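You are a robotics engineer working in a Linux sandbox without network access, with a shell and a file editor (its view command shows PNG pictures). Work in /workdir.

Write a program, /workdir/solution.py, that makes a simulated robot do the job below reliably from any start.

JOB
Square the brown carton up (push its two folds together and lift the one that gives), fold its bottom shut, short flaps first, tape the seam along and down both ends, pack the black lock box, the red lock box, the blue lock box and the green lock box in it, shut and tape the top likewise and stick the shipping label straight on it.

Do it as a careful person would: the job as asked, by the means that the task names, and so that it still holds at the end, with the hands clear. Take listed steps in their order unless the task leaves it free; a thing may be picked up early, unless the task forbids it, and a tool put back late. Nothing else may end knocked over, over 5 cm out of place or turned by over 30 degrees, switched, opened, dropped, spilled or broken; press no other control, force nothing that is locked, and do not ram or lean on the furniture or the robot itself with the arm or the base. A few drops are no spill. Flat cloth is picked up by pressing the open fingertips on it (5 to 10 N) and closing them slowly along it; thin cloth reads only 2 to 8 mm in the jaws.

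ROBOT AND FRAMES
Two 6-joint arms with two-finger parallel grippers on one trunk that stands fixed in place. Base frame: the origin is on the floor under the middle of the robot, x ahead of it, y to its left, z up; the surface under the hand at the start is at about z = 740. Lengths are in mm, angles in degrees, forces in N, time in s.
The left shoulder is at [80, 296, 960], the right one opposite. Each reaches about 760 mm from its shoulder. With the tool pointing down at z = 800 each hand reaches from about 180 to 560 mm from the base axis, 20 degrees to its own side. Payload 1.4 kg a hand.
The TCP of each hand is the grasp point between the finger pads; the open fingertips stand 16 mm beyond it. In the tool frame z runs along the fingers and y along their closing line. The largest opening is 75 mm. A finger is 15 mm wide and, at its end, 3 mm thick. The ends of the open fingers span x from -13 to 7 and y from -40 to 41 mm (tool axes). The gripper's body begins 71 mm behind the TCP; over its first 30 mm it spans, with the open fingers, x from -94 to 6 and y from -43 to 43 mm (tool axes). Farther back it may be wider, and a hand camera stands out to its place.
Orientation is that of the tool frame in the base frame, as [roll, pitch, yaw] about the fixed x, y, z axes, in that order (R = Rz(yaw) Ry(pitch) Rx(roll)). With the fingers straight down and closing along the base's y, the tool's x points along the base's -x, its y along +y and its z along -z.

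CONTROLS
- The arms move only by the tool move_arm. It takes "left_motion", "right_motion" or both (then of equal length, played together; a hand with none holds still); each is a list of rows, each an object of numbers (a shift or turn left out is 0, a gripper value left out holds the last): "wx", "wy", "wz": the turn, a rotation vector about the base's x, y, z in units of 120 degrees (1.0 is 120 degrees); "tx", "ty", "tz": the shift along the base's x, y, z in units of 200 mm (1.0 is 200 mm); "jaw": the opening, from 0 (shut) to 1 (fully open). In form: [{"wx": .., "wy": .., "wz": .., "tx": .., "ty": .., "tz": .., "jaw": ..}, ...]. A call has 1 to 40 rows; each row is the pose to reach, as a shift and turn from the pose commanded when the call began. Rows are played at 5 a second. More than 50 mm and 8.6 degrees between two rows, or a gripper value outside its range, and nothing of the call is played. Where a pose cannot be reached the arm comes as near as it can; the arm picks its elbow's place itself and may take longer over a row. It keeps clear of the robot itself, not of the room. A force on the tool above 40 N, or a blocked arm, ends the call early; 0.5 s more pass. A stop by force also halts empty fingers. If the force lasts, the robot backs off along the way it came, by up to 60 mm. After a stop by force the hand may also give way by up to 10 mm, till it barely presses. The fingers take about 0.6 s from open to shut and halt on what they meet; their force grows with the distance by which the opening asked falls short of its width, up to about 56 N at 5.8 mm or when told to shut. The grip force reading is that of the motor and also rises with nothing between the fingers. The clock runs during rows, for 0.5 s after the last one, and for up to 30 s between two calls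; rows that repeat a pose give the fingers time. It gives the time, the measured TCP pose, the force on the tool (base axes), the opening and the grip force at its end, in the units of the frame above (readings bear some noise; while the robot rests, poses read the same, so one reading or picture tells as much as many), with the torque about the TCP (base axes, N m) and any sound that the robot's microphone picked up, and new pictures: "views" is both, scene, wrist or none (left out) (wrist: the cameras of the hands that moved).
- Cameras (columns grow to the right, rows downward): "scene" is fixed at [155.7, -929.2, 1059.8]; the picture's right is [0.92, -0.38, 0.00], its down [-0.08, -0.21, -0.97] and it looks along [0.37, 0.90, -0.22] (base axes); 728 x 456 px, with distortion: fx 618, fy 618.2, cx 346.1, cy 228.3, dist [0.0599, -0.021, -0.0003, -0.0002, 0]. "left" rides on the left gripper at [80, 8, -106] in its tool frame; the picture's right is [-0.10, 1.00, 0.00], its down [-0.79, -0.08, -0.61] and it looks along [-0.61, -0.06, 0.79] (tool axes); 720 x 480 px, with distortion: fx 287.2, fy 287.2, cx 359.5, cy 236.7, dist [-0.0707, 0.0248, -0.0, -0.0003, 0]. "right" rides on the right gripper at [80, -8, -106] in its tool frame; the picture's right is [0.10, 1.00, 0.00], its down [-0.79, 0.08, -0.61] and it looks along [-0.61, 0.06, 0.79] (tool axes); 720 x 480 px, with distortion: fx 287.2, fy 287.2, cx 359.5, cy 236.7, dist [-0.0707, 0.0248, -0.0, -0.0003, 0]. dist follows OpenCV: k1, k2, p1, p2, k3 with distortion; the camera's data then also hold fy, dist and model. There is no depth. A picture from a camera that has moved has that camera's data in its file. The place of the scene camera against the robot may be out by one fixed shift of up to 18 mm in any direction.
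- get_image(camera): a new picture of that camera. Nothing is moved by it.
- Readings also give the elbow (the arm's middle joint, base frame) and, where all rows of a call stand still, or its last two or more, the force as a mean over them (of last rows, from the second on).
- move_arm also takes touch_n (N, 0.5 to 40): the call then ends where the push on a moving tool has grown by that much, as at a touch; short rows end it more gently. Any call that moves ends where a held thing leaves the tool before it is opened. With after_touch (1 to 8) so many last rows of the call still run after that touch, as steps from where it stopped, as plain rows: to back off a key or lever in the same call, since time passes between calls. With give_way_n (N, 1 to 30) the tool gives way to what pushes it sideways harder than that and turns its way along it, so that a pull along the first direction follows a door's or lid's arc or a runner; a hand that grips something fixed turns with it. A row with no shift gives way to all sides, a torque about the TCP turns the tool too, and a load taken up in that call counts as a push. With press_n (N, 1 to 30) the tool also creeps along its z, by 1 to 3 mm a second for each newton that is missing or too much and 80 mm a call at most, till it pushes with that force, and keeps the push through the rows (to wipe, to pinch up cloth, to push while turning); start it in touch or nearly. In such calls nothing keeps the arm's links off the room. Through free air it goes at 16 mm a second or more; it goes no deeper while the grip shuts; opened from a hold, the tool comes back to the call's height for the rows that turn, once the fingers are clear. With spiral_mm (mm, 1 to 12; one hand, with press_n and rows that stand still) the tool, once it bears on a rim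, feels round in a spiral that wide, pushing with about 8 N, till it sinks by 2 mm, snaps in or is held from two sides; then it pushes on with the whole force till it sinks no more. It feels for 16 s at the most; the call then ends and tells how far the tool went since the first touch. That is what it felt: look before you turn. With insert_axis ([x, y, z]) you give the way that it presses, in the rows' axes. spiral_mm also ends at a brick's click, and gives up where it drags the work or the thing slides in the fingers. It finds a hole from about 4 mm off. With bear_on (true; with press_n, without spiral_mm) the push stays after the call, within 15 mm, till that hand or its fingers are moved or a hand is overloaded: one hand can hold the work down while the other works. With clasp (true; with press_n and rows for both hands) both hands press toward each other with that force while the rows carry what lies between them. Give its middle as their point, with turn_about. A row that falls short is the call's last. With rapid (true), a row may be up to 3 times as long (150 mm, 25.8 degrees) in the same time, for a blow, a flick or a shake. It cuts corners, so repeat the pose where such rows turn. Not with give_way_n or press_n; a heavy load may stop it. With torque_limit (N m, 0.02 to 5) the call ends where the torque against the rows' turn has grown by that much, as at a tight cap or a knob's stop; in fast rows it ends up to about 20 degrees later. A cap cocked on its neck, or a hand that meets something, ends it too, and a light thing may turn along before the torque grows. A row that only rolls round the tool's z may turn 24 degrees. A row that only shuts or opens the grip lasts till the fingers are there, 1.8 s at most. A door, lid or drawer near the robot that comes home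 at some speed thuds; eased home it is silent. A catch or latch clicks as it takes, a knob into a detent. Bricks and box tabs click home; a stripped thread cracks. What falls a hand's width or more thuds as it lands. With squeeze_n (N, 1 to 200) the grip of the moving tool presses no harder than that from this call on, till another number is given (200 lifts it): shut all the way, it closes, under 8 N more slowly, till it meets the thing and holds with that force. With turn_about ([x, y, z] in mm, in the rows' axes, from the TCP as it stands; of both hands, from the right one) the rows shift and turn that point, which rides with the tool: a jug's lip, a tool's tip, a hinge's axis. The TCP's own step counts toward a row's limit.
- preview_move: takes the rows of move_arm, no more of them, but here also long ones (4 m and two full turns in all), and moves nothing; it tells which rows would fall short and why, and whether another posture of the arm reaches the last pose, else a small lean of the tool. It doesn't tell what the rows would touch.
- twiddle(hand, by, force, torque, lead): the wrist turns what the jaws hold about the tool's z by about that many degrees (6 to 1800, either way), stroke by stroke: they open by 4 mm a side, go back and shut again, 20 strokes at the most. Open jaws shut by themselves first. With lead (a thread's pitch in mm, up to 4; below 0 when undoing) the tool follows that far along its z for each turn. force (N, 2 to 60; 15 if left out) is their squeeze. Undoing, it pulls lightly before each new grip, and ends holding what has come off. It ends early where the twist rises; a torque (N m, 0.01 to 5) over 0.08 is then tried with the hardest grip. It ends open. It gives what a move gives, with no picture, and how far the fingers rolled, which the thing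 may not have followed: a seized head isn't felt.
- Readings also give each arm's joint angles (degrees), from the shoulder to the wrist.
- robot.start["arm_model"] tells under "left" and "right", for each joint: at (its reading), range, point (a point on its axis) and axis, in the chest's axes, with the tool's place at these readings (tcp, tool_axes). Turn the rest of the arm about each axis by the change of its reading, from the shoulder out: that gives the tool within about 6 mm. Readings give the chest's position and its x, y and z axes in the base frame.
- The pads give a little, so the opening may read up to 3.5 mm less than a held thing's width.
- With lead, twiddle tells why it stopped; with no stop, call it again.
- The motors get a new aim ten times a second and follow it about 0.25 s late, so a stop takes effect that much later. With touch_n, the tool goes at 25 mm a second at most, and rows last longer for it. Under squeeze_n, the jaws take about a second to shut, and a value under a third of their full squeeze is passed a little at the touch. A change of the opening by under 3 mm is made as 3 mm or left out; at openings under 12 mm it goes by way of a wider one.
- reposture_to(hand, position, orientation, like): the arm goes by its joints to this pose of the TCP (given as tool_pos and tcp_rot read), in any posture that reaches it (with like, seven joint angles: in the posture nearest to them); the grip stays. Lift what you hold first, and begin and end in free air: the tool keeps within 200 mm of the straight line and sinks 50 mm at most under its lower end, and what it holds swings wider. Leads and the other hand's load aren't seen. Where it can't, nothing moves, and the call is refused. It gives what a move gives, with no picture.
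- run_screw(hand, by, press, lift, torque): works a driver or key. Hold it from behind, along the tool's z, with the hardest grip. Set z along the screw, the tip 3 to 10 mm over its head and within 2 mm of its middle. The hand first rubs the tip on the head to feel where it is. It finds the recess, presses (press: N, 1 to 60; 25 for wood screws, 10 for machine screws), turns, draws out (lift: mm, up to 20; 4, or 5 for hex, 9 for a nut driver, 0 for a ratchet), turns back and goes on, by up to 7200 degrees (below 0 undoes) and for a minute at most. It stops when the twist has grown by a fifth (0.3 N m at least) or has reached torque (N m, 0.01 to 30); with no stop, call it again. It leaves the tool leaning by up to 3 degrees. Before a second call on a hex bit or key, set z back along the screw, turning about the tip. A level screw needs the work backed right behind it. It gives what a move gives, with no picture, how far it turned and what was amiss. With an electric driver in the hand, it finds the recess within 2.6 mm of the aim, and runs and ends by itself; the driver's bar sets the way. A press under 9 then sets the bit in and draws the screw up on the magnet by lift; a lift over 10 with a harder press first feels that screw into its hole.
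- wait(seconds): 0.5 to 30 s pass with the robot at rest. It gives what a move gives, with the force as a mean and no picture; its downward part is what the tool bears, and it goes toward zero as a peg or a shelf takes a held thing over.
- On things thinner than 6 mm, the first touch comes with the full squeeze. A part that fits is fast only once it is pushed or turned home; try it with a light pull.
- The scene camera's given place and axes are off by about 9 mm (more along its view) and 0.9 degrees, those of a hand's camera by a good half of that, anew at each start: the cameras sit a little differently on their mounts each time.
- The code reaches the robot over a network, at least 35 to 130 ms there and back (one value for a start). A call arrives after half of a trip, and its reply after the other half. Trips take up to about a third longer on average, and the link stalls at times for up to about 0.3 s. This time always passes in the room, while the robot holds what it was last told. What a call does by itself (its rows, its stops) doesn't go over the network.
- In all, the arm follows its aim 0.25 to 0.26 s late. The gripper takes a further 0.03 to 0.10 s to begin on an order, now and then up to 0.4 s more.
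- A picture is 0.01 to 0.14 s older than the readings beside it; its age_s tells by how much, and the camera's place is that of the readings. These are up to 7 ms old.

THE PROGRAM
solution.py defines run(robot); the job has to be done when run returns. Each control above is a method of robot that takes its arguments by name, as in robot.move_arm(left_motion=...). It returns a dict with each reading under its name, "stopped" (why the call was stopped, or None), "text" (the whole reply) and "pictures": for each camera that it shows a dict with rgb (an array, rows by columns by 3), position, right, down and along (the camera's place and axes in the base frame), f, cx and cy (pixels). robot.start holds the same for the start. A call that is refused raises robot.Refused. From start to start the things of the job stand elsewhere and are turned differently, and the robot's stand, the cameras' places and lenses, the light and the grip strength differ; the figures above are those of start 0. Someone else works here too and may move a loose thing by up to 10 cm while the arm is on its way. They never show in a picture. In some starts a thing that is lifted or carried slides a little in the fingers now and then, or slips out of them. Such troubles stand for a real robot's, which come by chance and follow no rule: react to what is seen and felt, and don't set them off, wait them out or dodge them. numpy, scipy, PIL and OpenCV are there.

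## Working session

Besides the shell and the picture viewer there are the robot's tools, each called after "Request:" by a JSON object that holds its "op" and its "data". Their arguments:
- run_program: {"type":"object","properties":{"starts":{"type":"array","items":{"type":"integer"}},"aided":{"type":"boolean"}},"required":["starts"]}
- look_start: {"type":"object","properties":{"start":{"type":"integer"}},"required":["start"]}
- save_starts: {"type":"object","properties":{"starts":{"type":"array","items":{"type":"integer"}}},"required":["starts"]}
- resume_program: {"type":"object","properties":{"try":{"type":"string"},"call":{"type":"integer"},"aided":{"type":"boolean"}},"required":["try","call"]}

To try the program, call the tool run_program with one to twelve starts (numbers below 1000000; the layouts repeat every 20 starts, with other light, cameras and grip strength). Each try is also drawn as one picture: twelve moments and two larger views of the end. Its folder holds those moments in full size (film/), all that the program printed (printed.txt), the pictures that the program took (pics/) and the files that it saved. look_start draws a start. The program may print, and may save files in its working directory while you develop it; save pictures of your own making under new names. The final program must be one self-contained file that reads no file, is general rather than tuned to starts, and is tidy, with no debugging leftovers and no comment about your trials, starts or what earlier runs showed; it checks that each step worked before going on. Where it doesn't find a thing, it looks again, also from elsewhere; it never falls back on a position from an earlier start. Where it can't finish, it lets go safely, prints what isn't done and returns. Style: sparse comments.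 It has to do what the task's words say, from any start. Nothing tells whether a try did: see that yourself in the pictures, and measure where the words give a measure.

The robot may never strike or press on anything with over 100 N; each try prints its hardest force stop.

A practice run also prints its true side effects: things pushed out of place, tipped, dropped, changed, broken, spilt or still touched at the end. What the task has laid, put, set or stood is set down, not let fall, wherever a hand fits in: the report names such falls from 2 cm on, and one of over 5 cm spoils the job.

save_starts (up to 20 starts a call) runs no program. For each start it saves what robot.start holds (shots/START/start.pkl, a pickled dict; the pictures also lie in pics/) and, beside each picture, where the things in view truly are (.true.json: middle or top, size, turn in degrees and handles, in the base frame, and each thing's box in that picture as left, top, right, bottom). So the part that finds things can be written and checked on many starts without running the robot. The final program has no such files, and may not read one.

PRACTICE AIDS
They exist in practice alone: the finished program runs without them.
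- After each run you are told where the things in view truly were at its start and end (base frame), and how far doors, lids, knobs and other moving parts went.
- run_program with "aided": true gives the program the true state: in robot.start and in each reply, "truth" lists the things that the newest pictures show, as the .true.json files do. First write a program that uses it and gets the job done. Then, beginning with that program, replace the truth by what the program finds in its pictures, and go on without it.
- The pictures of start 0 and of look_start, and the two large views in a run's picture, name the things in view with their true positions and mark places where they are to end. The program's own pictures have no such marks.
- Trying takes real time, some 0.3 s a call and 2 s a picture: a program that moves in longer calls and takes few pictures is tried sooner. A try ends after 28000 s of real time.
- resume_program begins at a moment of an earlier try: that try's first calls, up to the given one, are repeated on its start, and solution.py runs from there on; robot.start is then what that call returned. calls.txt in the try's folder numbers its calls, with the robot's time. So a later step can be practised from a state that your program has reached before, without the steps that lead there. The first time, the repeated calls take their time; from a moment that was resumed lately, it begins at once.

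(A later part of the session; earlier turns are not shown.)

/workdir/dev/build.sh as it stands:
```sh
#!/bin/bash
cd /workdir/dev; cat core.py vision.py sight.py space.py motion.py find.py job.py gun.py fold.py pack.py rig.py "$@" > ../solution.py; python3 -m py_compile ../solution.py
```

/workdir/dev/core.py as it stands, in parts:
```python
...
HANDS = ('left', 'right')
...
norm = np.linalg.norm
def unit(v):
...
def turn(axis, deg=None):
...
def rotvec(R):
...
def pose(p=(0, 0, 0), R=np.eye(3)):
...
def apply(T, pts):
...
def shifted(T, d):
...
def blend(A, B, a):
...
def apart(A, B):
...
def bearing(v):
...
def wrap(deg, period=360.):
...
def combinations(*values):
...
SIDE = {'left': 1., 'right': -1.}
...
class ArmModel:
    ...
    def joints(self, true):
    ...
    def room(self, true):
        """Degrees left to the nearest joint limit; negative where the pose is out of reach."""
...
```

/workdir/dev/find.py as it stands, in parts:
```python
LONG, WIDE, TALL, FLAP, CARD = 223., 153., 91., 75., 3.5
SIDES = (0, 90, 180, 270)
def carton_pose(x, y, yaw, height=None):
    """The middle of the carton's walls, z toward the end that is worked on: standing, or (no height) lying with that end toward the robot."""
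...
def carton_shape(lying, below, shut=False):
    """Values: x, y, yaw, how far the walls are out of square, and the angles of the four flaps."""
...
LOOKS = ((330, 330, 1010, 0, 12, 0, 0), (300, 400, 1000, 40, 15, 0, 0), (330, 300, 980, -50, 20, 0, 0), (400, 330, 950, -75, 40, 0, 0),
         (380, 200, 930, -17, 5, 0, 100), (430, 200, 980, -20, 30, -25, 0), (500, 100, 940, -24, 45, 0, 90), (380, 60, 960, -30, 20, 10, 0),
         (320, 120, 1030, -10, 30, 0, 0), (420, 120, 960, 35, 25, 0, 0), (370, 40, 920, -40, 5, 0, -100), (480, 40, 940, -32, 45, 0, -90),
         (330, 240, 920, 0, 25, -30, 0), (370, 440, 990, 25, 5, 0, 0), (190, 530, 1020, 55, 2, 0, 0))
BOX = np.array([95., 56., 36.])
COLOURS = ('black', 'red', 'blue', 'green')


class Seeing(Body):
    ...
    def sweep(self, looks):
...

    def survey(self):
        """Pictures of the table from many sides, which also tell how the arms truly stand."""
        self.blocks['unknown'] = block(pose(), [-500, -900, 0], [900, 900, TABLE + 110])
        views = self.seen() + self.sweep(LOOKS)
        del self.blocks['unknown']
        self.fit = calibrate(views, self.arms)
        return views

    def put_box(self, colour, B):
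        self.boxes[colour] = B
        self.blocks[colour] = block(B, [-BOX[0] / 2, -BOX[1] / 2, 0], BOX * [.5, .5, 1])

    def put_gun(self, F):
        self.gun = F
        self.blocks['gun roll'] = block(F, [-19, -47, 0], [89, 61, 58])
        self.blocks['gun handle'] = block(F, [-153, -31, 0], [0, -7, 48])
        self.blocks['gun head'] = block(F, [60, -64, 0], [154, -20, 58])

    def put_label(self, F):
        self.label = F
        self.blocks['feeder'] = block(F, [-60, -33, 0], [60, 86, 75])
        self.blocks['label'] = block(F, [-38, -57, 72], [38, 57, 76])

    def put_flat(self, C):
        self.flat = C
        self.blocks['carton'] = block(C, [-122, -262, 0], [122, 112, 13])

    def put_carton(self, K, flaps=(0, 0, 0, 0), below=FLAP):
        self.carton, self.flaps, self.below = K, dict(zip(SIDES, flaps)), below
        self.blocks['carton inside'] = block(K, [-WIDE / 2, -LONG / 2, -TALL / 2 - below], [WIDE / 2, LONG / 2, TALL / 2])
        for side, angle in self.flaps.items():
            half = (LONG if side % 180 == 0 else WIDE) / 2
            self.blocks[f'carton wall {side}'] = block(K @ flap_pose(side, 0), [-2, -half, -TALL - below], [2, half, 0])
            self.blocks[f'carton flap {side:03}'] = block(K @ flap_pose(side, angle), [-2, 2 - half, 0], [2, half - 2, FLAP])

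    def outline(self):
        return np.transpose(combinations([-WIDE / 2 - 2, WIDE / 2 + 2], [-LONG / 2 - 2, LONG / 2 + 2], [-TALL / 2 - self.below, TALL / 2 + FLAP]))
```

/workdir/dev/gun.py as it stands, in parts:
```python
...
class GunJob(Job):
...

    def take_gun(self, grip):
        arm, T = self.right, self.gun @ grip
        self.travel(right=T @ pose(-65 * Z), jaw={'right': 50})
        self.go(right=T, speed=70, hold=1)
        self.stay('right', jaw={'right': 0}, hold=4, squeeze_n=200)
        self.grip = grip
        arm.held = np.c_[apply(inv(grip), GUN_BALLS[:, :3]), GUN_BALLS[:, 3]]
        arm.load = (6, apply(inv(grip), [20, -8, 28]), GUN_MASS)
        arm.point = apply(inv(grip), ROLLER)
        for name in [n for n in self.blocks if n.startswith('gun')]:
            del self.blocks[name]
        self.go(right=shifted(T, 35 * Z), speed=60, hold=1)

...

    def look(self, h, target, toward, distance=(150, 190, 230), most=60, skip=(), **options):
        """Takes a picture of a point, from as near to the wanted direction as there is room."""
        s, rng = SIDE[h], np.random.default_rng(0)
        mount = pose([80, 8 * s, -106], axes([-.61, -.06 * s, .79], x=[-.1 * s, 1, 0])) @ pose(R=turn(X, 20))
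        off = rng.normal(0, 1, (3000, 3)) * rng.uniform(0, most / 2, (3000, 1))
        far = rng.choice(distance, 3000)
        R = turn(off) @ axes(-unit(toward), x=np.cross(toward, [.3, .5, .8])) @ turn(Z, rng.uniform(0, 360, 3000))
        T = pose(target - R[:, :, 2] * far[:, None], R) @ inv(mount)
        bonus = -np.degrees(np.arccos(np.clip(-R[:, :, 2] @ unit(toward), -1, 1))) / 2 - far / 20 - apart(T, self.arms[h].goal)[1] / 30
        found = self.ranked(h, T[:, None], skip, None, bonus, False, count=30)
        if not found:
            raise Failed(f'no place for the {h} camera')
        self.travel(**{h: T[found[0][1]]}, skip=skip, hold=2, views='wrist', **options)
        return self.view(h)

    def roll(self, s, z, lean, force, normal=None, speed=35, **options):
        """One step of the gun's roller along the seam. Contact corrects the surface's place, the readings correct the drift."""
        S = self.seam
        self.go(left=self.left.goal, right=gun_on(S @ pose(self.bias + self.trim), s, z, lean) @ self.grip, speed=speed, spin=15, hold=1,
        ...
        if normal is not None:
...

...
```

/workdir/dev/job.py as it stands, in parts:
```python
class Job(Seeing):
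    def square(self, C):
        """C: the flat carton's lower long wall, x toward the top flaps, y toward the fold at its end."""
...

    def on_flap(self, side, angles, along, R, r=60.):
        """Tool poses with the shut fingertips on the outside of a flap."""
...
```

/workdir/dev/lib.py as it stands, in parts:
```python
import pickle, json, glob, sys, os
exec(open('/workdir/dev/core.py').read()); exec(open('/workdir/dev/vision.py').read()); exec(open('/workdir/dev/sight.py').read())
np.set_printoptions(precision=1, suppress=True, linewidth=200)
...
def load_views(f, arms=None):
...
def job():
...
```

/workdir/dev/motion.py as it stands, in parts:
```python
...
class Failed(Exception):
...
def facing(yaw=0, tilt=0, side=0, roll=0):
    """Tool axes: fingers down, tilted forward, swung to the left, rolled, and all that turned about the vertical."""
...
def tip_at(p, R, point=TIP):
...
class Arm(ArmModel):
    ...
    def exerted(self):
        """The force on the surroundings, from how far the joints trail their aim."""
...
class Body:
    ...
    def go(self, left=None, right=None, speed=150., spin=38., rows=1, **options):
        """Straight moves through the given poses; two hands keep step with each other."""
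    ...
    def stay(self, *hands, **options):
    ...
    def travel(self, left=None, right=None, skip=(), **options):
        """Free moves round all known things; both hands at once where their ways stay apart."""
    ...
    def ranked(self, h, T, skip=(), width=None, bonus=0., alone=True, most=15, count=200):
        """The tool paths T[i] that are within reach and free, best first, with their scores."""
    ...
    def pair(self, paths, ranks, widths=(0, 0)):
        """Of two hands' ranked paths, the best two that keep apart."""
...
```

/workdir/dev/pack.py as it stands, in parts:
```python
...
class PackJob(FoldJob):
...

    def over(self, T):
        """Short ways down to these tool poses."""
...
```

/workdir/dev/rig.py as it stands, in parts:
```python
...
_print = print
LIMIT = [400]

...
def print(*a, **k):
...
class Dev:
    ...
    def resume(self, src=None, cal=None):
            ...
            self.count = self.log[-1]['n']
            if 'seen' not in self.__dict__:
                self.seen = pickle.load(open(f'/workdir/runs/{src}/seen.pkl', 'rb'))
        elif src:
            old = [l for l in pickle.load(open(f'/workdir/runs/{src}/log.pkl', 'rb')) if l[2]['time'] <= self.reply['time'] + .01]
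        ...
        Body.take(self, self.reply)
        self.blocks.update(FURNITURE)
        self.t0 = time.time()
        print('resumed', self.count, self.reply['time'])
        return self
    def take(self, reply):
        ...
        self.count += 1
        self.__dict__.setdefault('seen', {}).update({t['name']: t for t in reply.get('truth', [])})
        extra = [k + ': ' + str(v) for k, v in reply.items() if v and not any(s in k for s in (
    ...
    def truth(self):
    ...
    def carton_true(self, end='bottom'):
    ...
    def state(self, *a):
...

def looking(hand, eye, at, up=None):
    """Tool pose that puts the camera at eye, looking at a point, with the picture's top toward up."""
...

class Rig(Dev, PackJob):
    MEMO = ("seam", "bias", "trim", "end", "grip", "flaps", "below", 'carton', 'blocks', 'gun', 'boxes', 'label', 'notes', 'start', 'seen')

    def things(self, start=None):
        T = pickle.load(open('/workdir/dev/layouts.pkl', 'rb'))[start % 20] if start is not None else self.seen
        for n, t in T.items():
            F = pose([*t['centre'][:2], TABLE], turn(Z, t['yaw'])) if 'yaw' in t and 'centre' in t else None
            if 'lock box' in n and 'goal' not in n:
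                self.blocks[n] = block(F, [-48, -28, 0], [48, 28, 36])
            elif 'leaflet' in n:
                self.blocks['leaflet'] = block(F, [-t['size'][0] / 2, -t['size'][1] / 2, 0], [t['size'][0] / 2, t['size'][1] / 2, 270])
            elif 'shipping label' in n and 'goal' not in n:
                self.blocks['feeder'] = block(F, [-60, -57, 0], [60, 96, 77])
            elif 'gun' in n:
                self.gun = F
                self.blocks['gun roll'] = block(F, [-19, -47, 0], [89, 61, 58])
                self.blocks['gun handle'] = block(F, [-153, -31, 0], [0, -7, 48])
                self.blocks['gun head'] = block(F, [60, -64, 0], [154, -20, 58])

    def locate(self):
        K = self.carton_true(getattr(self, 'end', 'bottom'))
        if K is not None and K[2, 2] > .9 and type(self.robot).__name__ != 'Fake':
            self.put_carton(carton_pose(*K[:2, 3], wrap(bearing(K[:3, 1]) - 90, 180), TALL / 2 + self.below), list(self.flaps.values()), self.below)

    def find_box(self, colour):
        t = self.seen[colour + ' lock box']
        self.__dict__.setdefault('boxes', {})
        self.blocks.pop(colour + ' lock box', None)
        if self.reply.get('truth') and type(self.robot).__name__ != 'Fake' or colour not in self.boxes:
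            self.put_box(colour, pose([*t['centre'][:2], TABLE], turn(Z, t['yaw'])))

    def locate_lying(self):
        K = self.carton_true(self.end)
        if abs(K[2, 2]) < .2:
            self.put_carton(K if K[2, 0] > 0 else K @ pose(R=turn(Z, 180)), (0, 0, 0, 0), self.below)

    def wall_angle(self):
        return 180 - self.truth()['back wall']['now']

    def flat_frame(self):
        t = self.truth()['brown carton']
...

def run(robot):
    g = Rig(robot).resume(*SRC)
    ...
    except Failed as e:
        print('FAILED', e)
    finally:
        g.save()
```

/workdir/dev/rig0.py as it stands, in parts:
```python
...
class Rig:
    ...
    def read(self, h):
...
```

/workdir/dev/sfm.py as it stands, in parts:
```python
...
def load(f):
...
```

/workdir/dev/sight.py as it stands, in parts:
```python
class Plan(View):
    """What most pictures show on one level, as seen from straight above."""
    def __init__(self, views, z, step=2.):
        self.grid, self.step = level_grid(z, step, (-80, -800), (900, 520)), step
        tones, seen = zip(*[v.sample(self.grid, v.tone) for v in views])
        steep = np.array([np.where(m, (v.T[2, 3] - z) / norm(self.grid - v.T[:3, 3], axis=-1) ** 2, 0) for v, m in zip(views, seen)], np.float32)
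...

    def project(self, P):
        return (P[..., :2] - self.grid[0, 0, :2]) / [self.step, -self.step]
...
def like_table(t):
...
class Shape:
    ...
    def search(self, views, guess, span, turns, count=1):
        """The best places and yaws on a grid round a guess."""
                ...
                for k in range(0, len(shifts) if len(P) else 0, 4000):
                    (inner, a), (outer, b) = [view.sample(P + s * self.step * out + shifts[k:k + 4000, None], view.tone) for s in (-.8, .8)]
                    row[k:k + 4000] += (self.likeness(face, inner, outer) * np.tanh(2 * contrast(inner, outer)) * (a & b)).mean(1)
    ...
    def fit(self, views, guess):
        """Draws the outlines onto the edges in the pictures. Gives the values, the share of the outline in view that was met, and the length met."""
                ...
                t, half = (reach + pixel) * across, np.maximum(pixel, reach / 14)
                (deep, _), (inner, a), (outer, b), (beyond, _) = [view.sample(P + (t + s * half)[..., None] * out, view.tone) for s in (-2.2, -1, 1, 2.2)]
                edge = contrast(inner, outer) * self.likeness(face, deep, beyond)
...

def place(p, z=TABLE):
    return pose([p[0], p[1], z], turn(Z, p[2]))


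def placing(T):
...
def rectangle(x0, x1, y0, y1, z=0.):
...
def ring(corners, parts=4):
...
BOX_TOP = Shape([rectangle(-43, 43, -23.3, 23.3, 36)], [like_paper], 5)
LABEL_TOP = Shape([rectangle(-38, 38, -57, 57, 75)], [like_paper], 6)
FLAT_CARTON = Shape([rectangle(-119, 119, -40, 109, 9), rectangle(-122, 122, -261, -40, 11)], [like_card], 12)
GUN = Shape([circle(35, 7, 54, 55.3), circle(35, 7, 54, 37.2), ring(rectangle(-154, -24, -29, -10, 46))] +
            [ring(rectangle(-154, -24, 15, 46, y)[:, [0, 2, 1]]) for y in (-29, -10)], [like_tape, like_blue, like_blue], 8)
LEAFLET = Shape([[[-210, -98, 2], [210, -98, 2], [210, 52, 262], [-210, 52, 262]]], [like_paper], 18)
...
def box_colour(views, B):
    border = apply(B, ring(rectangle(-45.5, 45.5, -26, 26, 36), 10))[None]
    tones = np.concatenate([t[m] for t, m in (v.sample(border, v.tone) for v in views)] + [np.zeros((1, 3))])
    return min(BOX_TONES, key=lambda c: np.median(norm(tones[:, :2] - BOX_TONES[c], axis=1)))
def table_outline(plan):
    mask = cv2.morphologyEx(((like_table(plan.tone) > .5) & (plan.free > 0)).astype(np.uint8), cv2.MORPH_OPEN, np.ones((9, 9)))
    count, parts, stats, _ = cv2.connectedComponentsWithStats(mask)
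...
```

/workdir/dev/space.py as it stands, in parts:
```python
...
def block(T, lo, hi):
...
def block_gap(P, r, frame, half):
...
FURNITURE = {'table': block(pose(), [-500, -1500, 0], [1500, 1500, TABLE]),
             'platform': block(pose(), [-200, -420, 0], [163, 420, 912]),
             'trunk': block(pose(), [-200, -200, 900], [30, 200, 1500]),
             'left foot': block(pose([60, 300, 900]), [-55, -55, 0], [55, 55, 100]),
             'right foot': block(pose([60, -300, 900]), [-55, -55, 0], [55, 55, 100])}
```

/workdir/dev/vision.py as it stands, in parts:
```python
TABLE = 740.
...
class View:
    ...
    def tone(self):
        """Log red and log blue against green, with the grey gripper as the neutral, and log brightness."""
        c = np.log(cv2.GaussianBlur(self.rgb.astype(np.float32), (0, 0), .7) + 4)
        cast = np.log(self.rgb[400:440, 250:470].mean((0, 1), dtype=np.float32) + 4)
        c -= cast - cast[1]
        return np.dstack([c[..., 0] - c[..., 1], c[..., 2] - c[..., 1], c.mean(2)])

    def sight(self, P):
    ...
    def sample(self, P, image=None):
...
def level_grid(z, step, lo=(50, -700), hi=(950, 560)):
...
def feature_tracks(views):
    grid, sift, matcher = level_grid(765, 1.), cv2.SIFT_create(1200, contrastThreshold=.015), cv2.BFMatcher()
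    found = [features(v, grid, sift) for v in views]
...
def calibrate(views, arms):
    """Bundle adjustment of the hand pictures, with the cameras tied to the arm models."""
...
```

```bash
cd /workdir/dev; python3 - <<'E'
s=open('vision.py').read()
s=s.replace("""        c = np.log(cv2.GaussianBlur(self.rgb.astype(np.float32), (0, 0), .7) + 4)
""","""        c = np.log(cv2.GaussianBlur(self.rgb[:360].astype(np.float32), (0, 0), .7) + 4)
""")
s=s.replace("""        return np.dstack([c[..., 0] - c[..., 1], c[..., 2] - c[..., 1], c.mean(2)])
""","""        return (1000 * np.dstack([c[..., 0] - c[..., 1], c[..., 2] - c[..., 1], c.mean(2)])).astype(np.int16)

    def tones(self, P):
        tone, seen = self.sample(P, self.tone)
        return tone * np.float32(.001), seen
""")
s=s.replace("level_grid(765, 1.)","level_grid(765, 1.2)")
open('vision.py','w').write(s)
s=open('sight.py').read()
a=s.index("        tones, seen = zip("); b=s.index("    def project(self, P):")
s=s[:a]+'''        weights = np.zeros((5,) + self.grid.shape[:2], np.float32)
        tones = np.zeros(weights.shape + (3,), np.int16)
        for view in views:
            tone, seen = view.sample(self.grid, view.tone)
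            steep = seen / ((self.grid - view.T[:3, 3]) ** 2).sum(-1) * (view.T[2, 3] - z)
            i, j = np.nonzero(steep > weights.min(0))
            slot = weights[:, i, j].argmin(0)
            weights[slot, i, j], tones[slot, i, j] = steep[i, j], tone[i, j]
        tones = np.where(weights[..., None] > 0, tones, np.take_along_axis(tones, weights.argmax(0)[None, ..., None], 0))
        self.tone, self.free = np.sort(tones, 0)[2], (weights.max(0) > 0).astype(np.uint8)

'''+s[b:]
s=s.replace("view.sample(P + s * self.step * out + shifts[k:k + 4000, None], view.tone)","view.tones(P + s * self.step * out + shifts[k:k + 4000, None])")
s=s.replace("view.sample(P + (t + s * half)[..., None] * out, view.tone)","view.tones(P + (t + s * half)[..., None] * out)")
s=s.replace("v.sample(border, v.tone)","v.tones(border)").replace("like_table(plan.tone)","like_table(plan.tone / 1000)")
s=s.replace("""

def place(p, z=TABLE):""","""
    def spot(self, views, guess, least, span=120, turns=np.arange(-48, 49, 6), right=lambda p: True):
        \"\"\"The values that fit best, near a guess or else within a span of it; None where too little of the outline is met.\"\"\"
        guess = np.array(guess, float)
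        fits = [self.fit(views, guess)]
        if fits[0][1] < (1 + least[0]) / 2 or fits[0][2] < least[1] or not right(fits[0][0]):
            fits += [self.fit(views, p) for p in self.search(views, guess, span, turns, 4)]
        self.fits = fits = [f for f in fits if right(f[0])]
        fits = [f for f in fits if f[1] > least[0] and f[2] > least[1]]
        return max(fits, key=lambda f: f[1] * f[2])[0] if fits else None


def place(p, z=TABLE):""")
open('sight.py','w').write(s)

s=open('find.py').read()
a=s.index("    def survey(self):"); b=s.index("    def put_box(")
s=s[:a]+'''    def survey(self):
        """Pictures of the table from many sides, which also tell how the arms truly stand."""
        self.blocks['unknown'] = block(pose(), [-500, -900, 0], [900, 900, TABLE + 110])
        views = self.seen()
        for looks in (LOOKS, np.add(LOOKS, [-25, 10, -10, 8, 5, 0, 0])[::2]):
            views += self.sweep(looks)
            missing = self.take_stock(views) if calibrate(views, self.arms) else ['table']
            if not missing:
                del self.blocks['unknown']
                return views
        raise Failed('not found: ' + ', '.join(missing))

    def take_stock(self, views):
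        def found(shape, z, middle, span, turns, least, count=1):
            plan = Plan(views, TABLE + z)
            fits = [shape.fit([plan], p) for p in shape.search([plan], np.array(middle, float), span, turns, count)]
            return [p for p, share, length in sorted(fits, key=lambda f: f[2]) if share > least], plan

        self.top = table_outline(Plan(views, TABLE, 3.))
        self.boxes, self.label, self.flat, self.gun = {}, None, None, None
        for p in found(LABEL_TOP, 75, [540, 80, -90], (320, 400), np.arange(-90, 90, 7.5), .85, 2)[0]:
            self.put_label(place(p))
        places, plan = found(BOX_TOP, 36, [480, 60, 0], (340, 420), np.arange(0, 180, 7.5), .85, 8)
        for p in places:
            if self.label is None or norm(p[:2] - self.label[:2, 3]) > 75:
                self.put_box(box_colour([plan], place(p)), place(p))
        for p in found(FLAT_CARTON, 10, [420, -80, 0], 240, np.arange(-90, 90, 5), .65)[0]:
            self.put_flat(place(p))
        for p in found(GUN, 52, [350, -400, 0], (350, 300), np.arange(-90, 90, 6), .4, 2)[0]:
            near = [v for v in views if v.tones(apply(place(p), [[[-60, -19, 46], [35, 7, 54]]]))[1].all()]
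            p = GUN.spot(sorted(near, key=lambda v: norm(v.T[:2, 3] - p[:2]))[:4], p, (.7, 500), 24, np.arange(-24, 25, 3))
            if p is not None:
                self.put_gun(place(p))
        near = [v for v in views if v.hand == 'right'][::2]
        p, share, length = LEAFLET.fit(views, LEAFLET.search(near, np.array([680, -320, -110.]), (250, 330), np.arange(-60, 61, 6))[0])
        if share > .4:
            self.blocks['leaflet'] = block(place(p) @ pose(-98 * Y, turn(X, -30)), [-212, 0, -5], [212, 150, 302])
            self.leaflet = place(p)
        things = {'label': self.label, 'carton': self.flat, 'tape gun': self.gun, **{c + ' box': self.boxes.get(c) for c in COLOURS}}
        return [name for name, F in things.items() if F is None]

    def on_table(self, P):
        """How far inside the table's edge these points lie."""
        corners = self.top[:, 0].astype(float)
        inward = unit(np.roll(corners, -1, 0) - corners) @ [[0, 1], [-1, 0]]
        return (P[..., :2] @ inward.T - (corners * inward).sum(1)).min(-1)

    def watch(self, target, hands=HANDS, far=330., rise=55., swing=0., skip=(), **options):
        """Pictures of a point, each from as near to the wanted distance and direction as there is room."""
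        azimuth, height, roll, out = combinations(np.arange(-60, 61, 15), np.arange(35, 86, 10), np.arange(-60, 61, 20), [.7, .85, 1, 1.2])
        line, goals, before = turn(-Y, 17) @ Z, {}, {h: self.arms[h].q for h in hands}
        try:
            for h in hands:
                arm, toward = self.arms[h], bearing(target - [60, 300 * SIDE[h], 0])
                R = facing(toward + azimuth, 73 - height) @ turn(line, roll)
                T = pose(target, R) @ pose(-far * out[:, None] * line - [80, 8 * SIDE[h], -106])
                bonus = -np.abs(height - rise) / 3 - np.abs(azimuth - swing * SIDE[h]) / 8 - np.abs(roll) / 10 - 20 * np.abs(out - 1)
                found = self.ranked(h, T[:, None], skip, None, bonus, False, 40, 40)
                if found:
                    goals[h] = T[found[0][1]]
                    arm.q = arm.joints(goals[h])
        finally:
            for h in hands:
                self.arms[h].q = before[h]
        if not goals:
            return []
        self.travel(**goals, skip=skip, hold=2, views='wrist', **options)
        return self.seen()

    def find(self, name, target, spot, views=(), hands=HANDS, far=330., **options):
        """What spot makes of the given pictures or, failing that, of new ones from several sides."""
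        for look in (None, (far, 55, 0), (far + 70, 70, 30), (far + 100, 45, -30)):
            views = self.watch(target, hands, *look, **options) if look else views
            found = spot(views) if views else None
            if found is not None:
                return found
        raise Failed(f'the {name} cannot be found')

    def find_flat(self, views=()):
        spot = lambda views: FLAT_CARTON.spot(views, placing(self.flat), (.65, 450))
        self.put_flat(place(self.find('flat carton', apply(self.flat, -75 * Y), spot, views, far=380.)))

    def find_gun(self, views=()):
        spot = lambda views: GUN.spot(views, placing(self.gun), (.65, 300))
        self.put_gun(place(self.find('tape gun', apply(self.gun, [-30, 0, 40]), spot, views, ('right',), 300.)))

    def find_box(self, colour, views=(), hands=HANDS):
        spot = lambda views: BOX_TOP.spot(views, placing(self.boxes[colour]), (.8, 130), 130, np.arange(-90, 90, 7.5),
                                          lambda p: box_colour(views, place(p)) == colour)
        self.put_box(colour, place(self.find(colour + ' box', apply(self.boxes[colour], 36 * Z), spot, views, hands)))

    def find_carton(self, views=(), hands=HANDS, **options):
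        """Where the squared carton is now; gives how far its walls are out of square."""
        K, shut = self.carton, min(self.flaps.values()) > 80
        lying = K[2, 2] < .5
        guess = [*K[:2, 3], bearing(K[:3, 1]) - 90, self.shear, *self.flaps.values()]
        shape = self.shape = carton_shape(lying, self.below, shut)
        p = self.find('carton', K[:3, 3], lambda views: shape.spot(views, guess, (.55, 400)), views, hands, 380., **options)
        self.shear = p[3]
        self.put_carton(carton_pose(*p[:3], None if lying else TALL / 2 + self.below), p[4:], self.below)

'''+s[b:]
open('find.py','w').write(s)

s=open('gun.py').read()
a=s.index("    def put_gun("); b=s.index("    def take_gun("); s=s[:a]+s[b:]
a=s.index("    def look("); b=s.index("    def roll("); s=s[:a]+s[b:]
open('gun.py','w').write(s)
s=open('pack.py').read()
a=s.index("    def put_box("); b=s.index("    def over("); s=s[:a]+s[b:]
s=s.replace("BOX = np.array([95., 56., 36.])\n","").replace("COLOURS = ('black', 'red', 'blue', 'green')\n","")
open('pack.py','w').write(s)

s=open('rig.py').read()
a=s.index("def looking("); b=s.index("def run(robot):")
s=s[:a]+'''class Rig(Dev, PackJob):
    MEMO = ("seam", "bias", "trim", "end", "grip", "flaps", "below", 'carton', 'blocks', 'gun', 'boxes', 'label', 'notes', 'start', 'known', 'top', 'flat', 'shear',
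            'leaflet', 'home', 'work', 'gauge', 'rest', 'todo', 'packed')

    def frame(self):
        """Turn and shift from the true frame into the calibrated one, from the things as first found."""
        P, Q = [], []
        for n, F in [(c + ' lock box', B) for c, B in self.boxes.items()] + [('shipping label', self.label), ('brown carton', self.flat), ('blue tape gun', self.gun)]:
            if n in self.known:
                P.append([*self.known[n]['centre'][:2], 0]); Q.append([*F[:2, 3], 0])
        P, Q = np.array(P), np.array(Q)
        R = turn(Z, rotvec(Rotation.align_vectors(Q - Q.mean(0), P - P.mean(0))[0].as_matrix())[2] * 0 + np.degrees(np.arctan2(np.cross(P - P.mean(0), Q - Q.mean(0))[:, 2].sum(), ((P - P.mean(0)) * (Q - Q.mean(0))).sum())))
        self.gauge = pose(Q.mean(0) - R @ P.mean(0), R)
        print('gauge', round(bearing(R[:, 0]), 2), (Q - P).mean(0)[:2], 'left over', np.abs(apply(self.gauge, P) - Q).max())

    def against(self, name, F, shape, offset=0, period=360):
        t = {t['name']: t for t in self.reply.get('truth', [])}.get(name)
        fits = [(round(f[1], 2), round(f[2])) for f in getattr(shape, 'fits', [])]
        e = t and placing(F) - placing(self.gauge @ place([*t['centre'][:2], t['yaw'] + offset]))
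        print('  found', self.count, name, placing(F), fits, 'err', t and np.r_[e[:2], wrap(e[2], period)], (t or {}).get('tilt') or '')

    def find_flat(self, *a, **k):
        super().find_flat(*a, **k); self.against('brown carton', self.flat, FLAT_CARTON, 90)

    def find_gun(self, *a, **k):
        super().find_gun(*a, **k); self.against('blue tape gun', self.gun, GUN)

    def find_box(self, c, *a, **k):
        super().find_box(c, *a, **k); self.against(c + ' lock box', self.boxes[c], BOX_TOP, 0, 180)

    def find_carton(self, *a, **k):
        super().find_carton(*a, **k)
        K, C = self.carton_true(getattr(self, 'end', 'bottom')), self.carton
        K = K is not None and self.gauge @ K
        print('  found', self.count, 'carton', C[:3, 3], round(bearing(C[:3, 1]) - 90, 1), 'shear', round(self.shear, 1), np.array(list(self.flaps.values())).round(),
              [(round(f[1], 2), round(f[2])) for f in self.shape.fits], 'err', K is not False and np.r_[(C - K)[:3, 3], wrap(bearing(C[:3, 1]) - bearing(K[:3, 1]), 180)])
        self.state()

    def wall_angle(self):
        return 180 - self.truth()['back wall']['now']


'''+s[b:]
s=s.replace("""            if 'seen' not in self.__dict__:
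                self.seen = pickle.load(open(f'/workdir/runs/{src}/seen.pkl', 'rb'))
""","").replace("self.__dict__.setdefault('seen', {})","self.__dict__.setdefault('known', {})")
s=s.replace("""        self.blocks.update(FURNITURE)
""","""        self.blocks.update(FURNITURE)
        self.__dict__.setdefault('known', {}).update({t['name']: t for t in self.reply.get('truth', [])})
""")
s=s.replace("""        print('FAILED', e)
""","""        print('FAILED', e)
    except Exception:
        import traceback
        print(traceback.format_exc())
""")
s=s.replace("LIMIT = [400]","LIMIT = [900]")
open('rig.py','w').write(s)
E
cat > t_sv.py <<'E'
exec(open('/workdir/dev/lib.py').read())
import time, resource
for run in sys.argv[1:]:
    V=load_views(f'/workdir/runs/{run}/views.pkl'); S=pickle.load(open(f'/workdir/runs/{run}/seen.pkl','rb'))
    b=job(); t0=time.time(); calibrate(V,b.arms); t1=time.time(); m=b.take_stock(V)
    o=[]
    for n,F,a in [(c+' lock box',B,0) for c,B in b.boxes.items()]+[('shipping label',b.label,0),('brown carton',b.flat,90),('blue tape gun',b.gun,0)]:
        if n in S and F is not None: e=placing(F)-np.r_[S[n]['centre'][:2],S[n]['yaw']+a]; o.append(np.r_[e[:2],wrap(e[2],180)].round())
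    print(run,m,*o,f'{t1-t0:.0f} {time.time()-t1:.0f}s',resource.getrusage(0).ru_maxrss//1000,b.on_table(apply(b.flat,[[-114,10,0],[-114,95,0],[0,0,0]])))
E
python3 t_sv.py 062_start0 063_start{5,11,16}
```

```text
062_start0 [] [ 1. -0.  1.] [-2. -4.  1.] [ 1. -3.  1.] [-1. -1.  1.] [1. 2. 1.] [ 4. -2.  2.] [9. 2. 1.] 19 10s 383 [ 70.7  98.4 175.3]
063_start5 [] [-2. -5.  1.] [-2. -3.  1.] [ 1. -4.  1.] [-0. -1.  0.] [ 1. -2.  1.] [ 2. -4.  1.] [7. 1. 1.] 15 11s 402 [-20.9 -40.8  92.2]
063_start11 ['tape gun'] [ 1. -0. -0.] [1. 0. 0.] [-1.  0.  0.] [ 0.  0. -0.] [ 1. -0.  0.] [ 0. -2.  1.] 18 10s 420 [119.1 133.5 229.7]
063_start16 [] [ 3.  1. -0.] [ 1.  3. -1.] [-0. -0. -1.] [ 1.  1. -1.] [ 2.  1. -0.] [-0.  1. -1.] [-3.  5. -1.] 18 11s 427 [-21.6 -32.6  92.7]
```

```bash
cd /workdir/dev; python3 - <<'E'
s=open('job.py').read()
a=s.index("    def square("); b=s.index("    def on_flap(")
s=s[:a]+'''    def room_for(self, F, lo, hi, skip):
        """How far a footprint at the places F stays from the other things."""
        P = apply(F[..., None, :, :], ring(rectangle(lo[0], hi[0], lo[1], hi[1], 12), 10))
        return np.min([block_gap(P, 0, *b) for name, b in self.blocks.items() if not name.startswith(('table', *skip))], 0)

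    def on_wall(self, angle, x, R):
        """The fingertips under the fold that rises, in the flat carton's frame."""
        angle = np.asarray(angle, float)
        c, s = np.cos(np.radians(angle)), np.sin(np.radians(angle))
        r, out = np.interp(angle, [0, 45, 90, 110], [154.5, 149, 142, 138]), np.interp(angle, [0, 6, 45, 90], [1, 6, 7, 6])
        p = np.stack([0 * c, -109.5 - r * c - out * s, 4 + r * s - out * c], -1)
        return tip_at(p + x * X, turn(X, np.interp(angle, [20, 90], [0, 10])) @ R)

    def plan_square(self, C):
        """A way for the left fingertips in between the layers and a place for the right ones, in the carton's frame."""
        tilt, side, roll, y = combinations([28, 36, 45], np.arange(-50, 31, 10), [90, -90], [10, 40, 70, 95])
        way = np.array([[-135, 0, 40], [-135, 0, 6], [-116, 0, 6], [-114, 0, 3]]) + y[:, None, None] * Y
        pins = tip_at(way, facing(0, tilt, side, roll)[:, None])
        borne = np.flatnonzero(self.on_table(apply(C, way[:, -1])) > 8)
        bonus = 4 * (roll > 0) - tilt / 10 - np.abs(side + 15) / 8 - np.abs(y - 40) / 30
        left = self.ranked('left', C @ pins[borne], ('carton', 'table'), 0, bonus[borne], count=40)
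        tilt, side, yaw, x = combinations([-10, 0, 10, 20, 30, 40], [3, 10], [-30, -15, 0, 15, 30], [-30, -15, 0, 15, 30])
        R = facing(yaw, tilt, side)
        arcs = self.on_wall([0, 10, 30, 60, 90, 115, 135], x[:, None, None], R[:, None])
        arcs[:, 0, 1, 3] -= 6
        right = self.ranked('right', C @ arcs, ('carton', 'table'), 0, -np.abs(yaw) / 6 - np.abs(tilt - 10) / 12 - np.abs(x + 15) / 20, count=40)
        score, i, j = self.pair({'left': C @ pins[borne][:, [3] * 7], 'right': C @ arcs}, {'left': left, 'right': right})
        print('square', placing(C), left[:1], right[:1], score)
        return (pins[borne[i]], x[j], R[j]) if score > 18 else None

    def slide_flat(self):
        """Fingertips pressed on the flat carton draw it to where there is room to square it up."""
        C, outline = self.flat, ([-122, -261], [122, 110], ('carton', 'platform'))
        moves = np.transpose(combinations(np.arange(-100, 181, 20), np.arange(-100, 161, 20), np.arange(-40, 41, 10)))
        goals = pose(apply(C, -75 * Y) + moves * [1, 1, 0], turn(Z, moves[:, 2]) @ C[:3, :3]) @ pose(75 * Y)
        room = self.room_for(goals, *outline)
        cost = norm(moves * [1, 1, 3], axis=1) / 2 + norm((np.array([placing(G) for G in goals]) - [420, -80, 0]) * [1, .7, 2.5], axis=1) - 3 * np.minimum(room, 25)
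        usable = (room > 8) & (self.on_table(apply(goals, [-122, 40, 0])) > 20)
        least = min(self.room_for(C, *outline) - 2, 8)
        free = (G for G in goals[usable][np.argsort(cost[usable])[:200]] if self.room_for(blend(C, G, np.linspace(0, 1, 8)), *outline).min() > least)
        for G, attempt in zip(free, range(6)):
            if self.plan_square(G):
                break
        else:
            raise Failed('no room to square the carton up')
        tilt, way_round, x, y = combinations([0, 10, 20, 30], [0, 20, -20, 90], [-25, 0, 25], [-110, -75, -40])
        holds = tip_at(np.c_[x, y, 0 * x + 8], facing(0, tilt, 0, way_round))
        ways = shifted(blend(C, G, [0, 0, .5, 1, 1]) @ holds[:, None], np.array([50, 0, 0, 0, 50])[:, None] * Z)
        found = [(score, h, i) for h in HANDS for score, i in self.ranked(h, ways, ('carton', 'table'), 70, -tilt / 5 - np.abs(y + 75) / 20, False, count=20)]
        if not found:
            raise Failed('the flat carton is out of reach')
        score, h, i = max(found)
        print('slide', placing(G), h, score, tilt[i], way_round[i], x[i], y[i])
        self.travel(**{h: ways[i, 0]}, jaw={h: 70})
        self.go(**{h: shifted(ways[i, 1], 3 * Z)}, speed=60)
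        self.go(**{h: ways[i, 1]}, rows=4, push={h: -8 * Z})
        along = unit(ways[i, 3, :3, 3] - ways[i, 1, :3, 3] + 1e-6)
        self.stay(h, push={h: 2 * along - 8 * Z})
        self.go(**{h: ways[i, 2:4]}, speed=40, spin=15, hold=1)
        self.state(self.arms[h].exerted())
        self.stay(h, push={h: 0 * Z})
        self.go(**{h: ways[i, 4]})
        self.put_flat(G)

    def square(self):
        """Holds the lower layer down and lifts the far fold, over the upright until the walls stay square."""
        for attempt in range(5):
            plan, C = self.plan_square(self.flat), self.flat
            if plan is None:
                self.slide_flat()
                self.find_flat()
                continue
            pin, x, R = plan
            self.travel(left=C @ shifted(pin[0], 40 * Z), right=C @ shifted(self.on_wall(0, x, R), [0, -6, 90]), jaw={h: 0 for h in HANDS}, hold=2, views='wrist')
            self.find_flat(self.seen())
            if np.less(apart(C, self.flat), (12, 4)).all() and apart(self.left.goal, C @ shifted(pin[0], 40 * Z))[0] < 5:
                break
        else:
            raise Failed('the flat carton does not stay where it can be squared up')
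        C = self.flat
        pin, at = C @ pin, lambda *angles: C @ self.on_wall(angles, x, R)
        start = shifted(at(0)[0], -6 * C[:3, 1])
        self.go(left=pin[:2], speed=60)
        self.go(left=pin[2], speed=25)
        self.go(left=pin[3], speed=5, push={'left': -12 * Z})
        self.go(right=start, speed=60)
        self.go(right=at(0), speed=10, push={'right': 4 * unit((pin[3] - start)[:3, 3] * [1, 1, 0])})
        self.go(right=at(6, 12, 20, 30), speed=35)
        self.go(right=at(40, 50, 60), speed=60, push={'right': C[:3, 1]}, views='wrist')
        self.state()
        top, low, shape = 133, 60, carton_shape(True, FLAP)
        for attempt in range(5):
            self.go(right=at(*np.linspace(low, top, 8)[1:]), speed=110, hold=25, push={'right': -Z})
            self.state()
            self.go(left=self.left.goal, right=at(*np.linspace(top, low, 8)[1:]), speed=70, hold=2, push={'right': 0 * Z}, views='wrist')
            views = self.seen()
            fits = [shape.fit(views, [*placing(C @ pose(WIDE / 2 * np.sin(np.radians(s)) * Y)), s, 0, 0, 0, 0]) for s in range(-28, 21, 8)]
            p, share, length = max(fits, key=lambda f: f[1] * f[2])
            print('walls', p, share, length, self.wall_angle())
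            if p[3] > -3:
                break
            top = min(top - p[3] * .5, 145)
        self.go(left=shifted(pin[3], -70 * pin[3, :3, 2]), right=shifted(self.right.goal, 40 * Z), push={'left': 0 * Z})
        self.shear = p[3]
        self.put_carton(carton_pose(*p[:3]))

'''+s[b:]
open('job.py','w').write(s)
s=open('find.py').read()
s=s.replace("""        self.carton, self.flaps, self.below = K, dict(zip(SIDES, flaps)), below
""","""        self.carton, self.flaps, self.below = K, dict(zip(SIDES, flaps)), below
        self.blocks.pop('carton', None)
""")
open('find.py','w').write(s)
E
cat > e40.py <<'E'


SRC = (None, None)


def main(g):
    g.quiet = True
    views = g.survey()
    del views
    g.frame()
    g.stay('left', 'right')
    g.square()
    g.find_carton()
E
./build.sh e40.py
cat > /tmp/a.py <<'E'
exec(open('/workdir/dev/lib.py').read())
import time
L=pickle.load(open('/workdir/dev/layouts.pkl','rb'))
for run in sys.argv[1:]:
    V=load_views(f'/workdir/runs/{run}/views.pkl'); b=job(); b.take_stock(V); t0=time.time()
    class Stop(Exception): pass
    def travel(*a,**k): raise Stop
    b.travel=travel
    print(run)
    try: b.plan_square(b.flat) or b.slide_flat()
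    except Stop: pass
    except Failed as e: print(e)
    print(round(time.time()-t0,1))
E
python3 /tmp/a.py 062_start0 063_start{1,5,8,11,16,18,19} 2>&1 | sed -E 's/np\.(float|int)64//g; s/([0-9]\.[0-9])[0-9]{4,}/\1/g'
```

```text
062_start0
square [419.2 -93.6 -18.3] [((15.575), (33))] [((15.0), (136))] 49.575
0.5
063_start1
square [469.4 -24.5   9.3] [((15.575), (33))] [((14.25), (137))] 49.025
0.5
063_start5
square [381.8 -89.1  13.9] [] [((15.0), (136))] -999
square [434.7 -87.1   3.9] [((15.575), (33))] [((15.0), (136))] 49.575
slide [434.7 -87.1   3.9] right 15.0 0 90 25 -75
0.6
063_start8
square [ 353.6 -145.5   28.4] [] [((15.0), (136))] -999
square [ 398.3 -137.2    8.4] [] [((15.0), (136))] -999
square [ 418.3 -137.2    8.4] [((10.1), (40))] [((15.0), (136))] 40.1
slide [ 418.3 -137.2    8.4] right 15.0 0 90 25 -75
0.9
063_start11
square [ 377.3 -214.3  -53. ] [((15.575), (33))] [] -999
square [ 368.6 -184.6  -43. ] [((15.575), (33))] [] -999
square [ 377.3 -214.3  -53. ] [((15.575), (33))] [] -999
square [ 348.6 -164.6  -43. ] [((14.575), (34))] [] -999
square [ 348.6 -184.6  -43. ] [((14.575), (34))] [] -999
square [ 348.6 -204.6  -43. ] [((14.575), (34))] [] -999
square [ 357.3 -214.3  -53. ] [((15.575), (33))] [] -999
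no room to square the carton up
1.1
063_start16
square [ 282.7 -117.5    6.8] [] [((9.25), (120))] -999
square [382.7 -97.5   6.8] [] [((-0.8), (255))] -999
square [362.7 -97.5   6.8] [] [((1.9), (256))] -999
square [362.7 -77.5   6.8] [] [((14.2), (111))] -999
square [375.7 -77.1  -3.2] [] [((15.0), (111))] -999
square [342.7 -97.5   6.8] [] [((5.3), (160))] -999
square [382.7 -77.5   6.8] [] [((13.4), (160))] -999
no room to square the carton up
1.6
063_start18
square [ 479.5 -114.6    1. ] [((15.575), (33))] [((15.0), (136))] 49.575
0.4
063_start19
square [ 326.7 -164.6  -29.1] [] [((-7.9), (49))] -999
square [ 374.8 -159.3  -19.1] [((12.4), (19))] [((13.3), (36))] 45.825
slide [ 374.8 -159.3  -19.1] right 15.0 0 -20 25 -75
0.8
```

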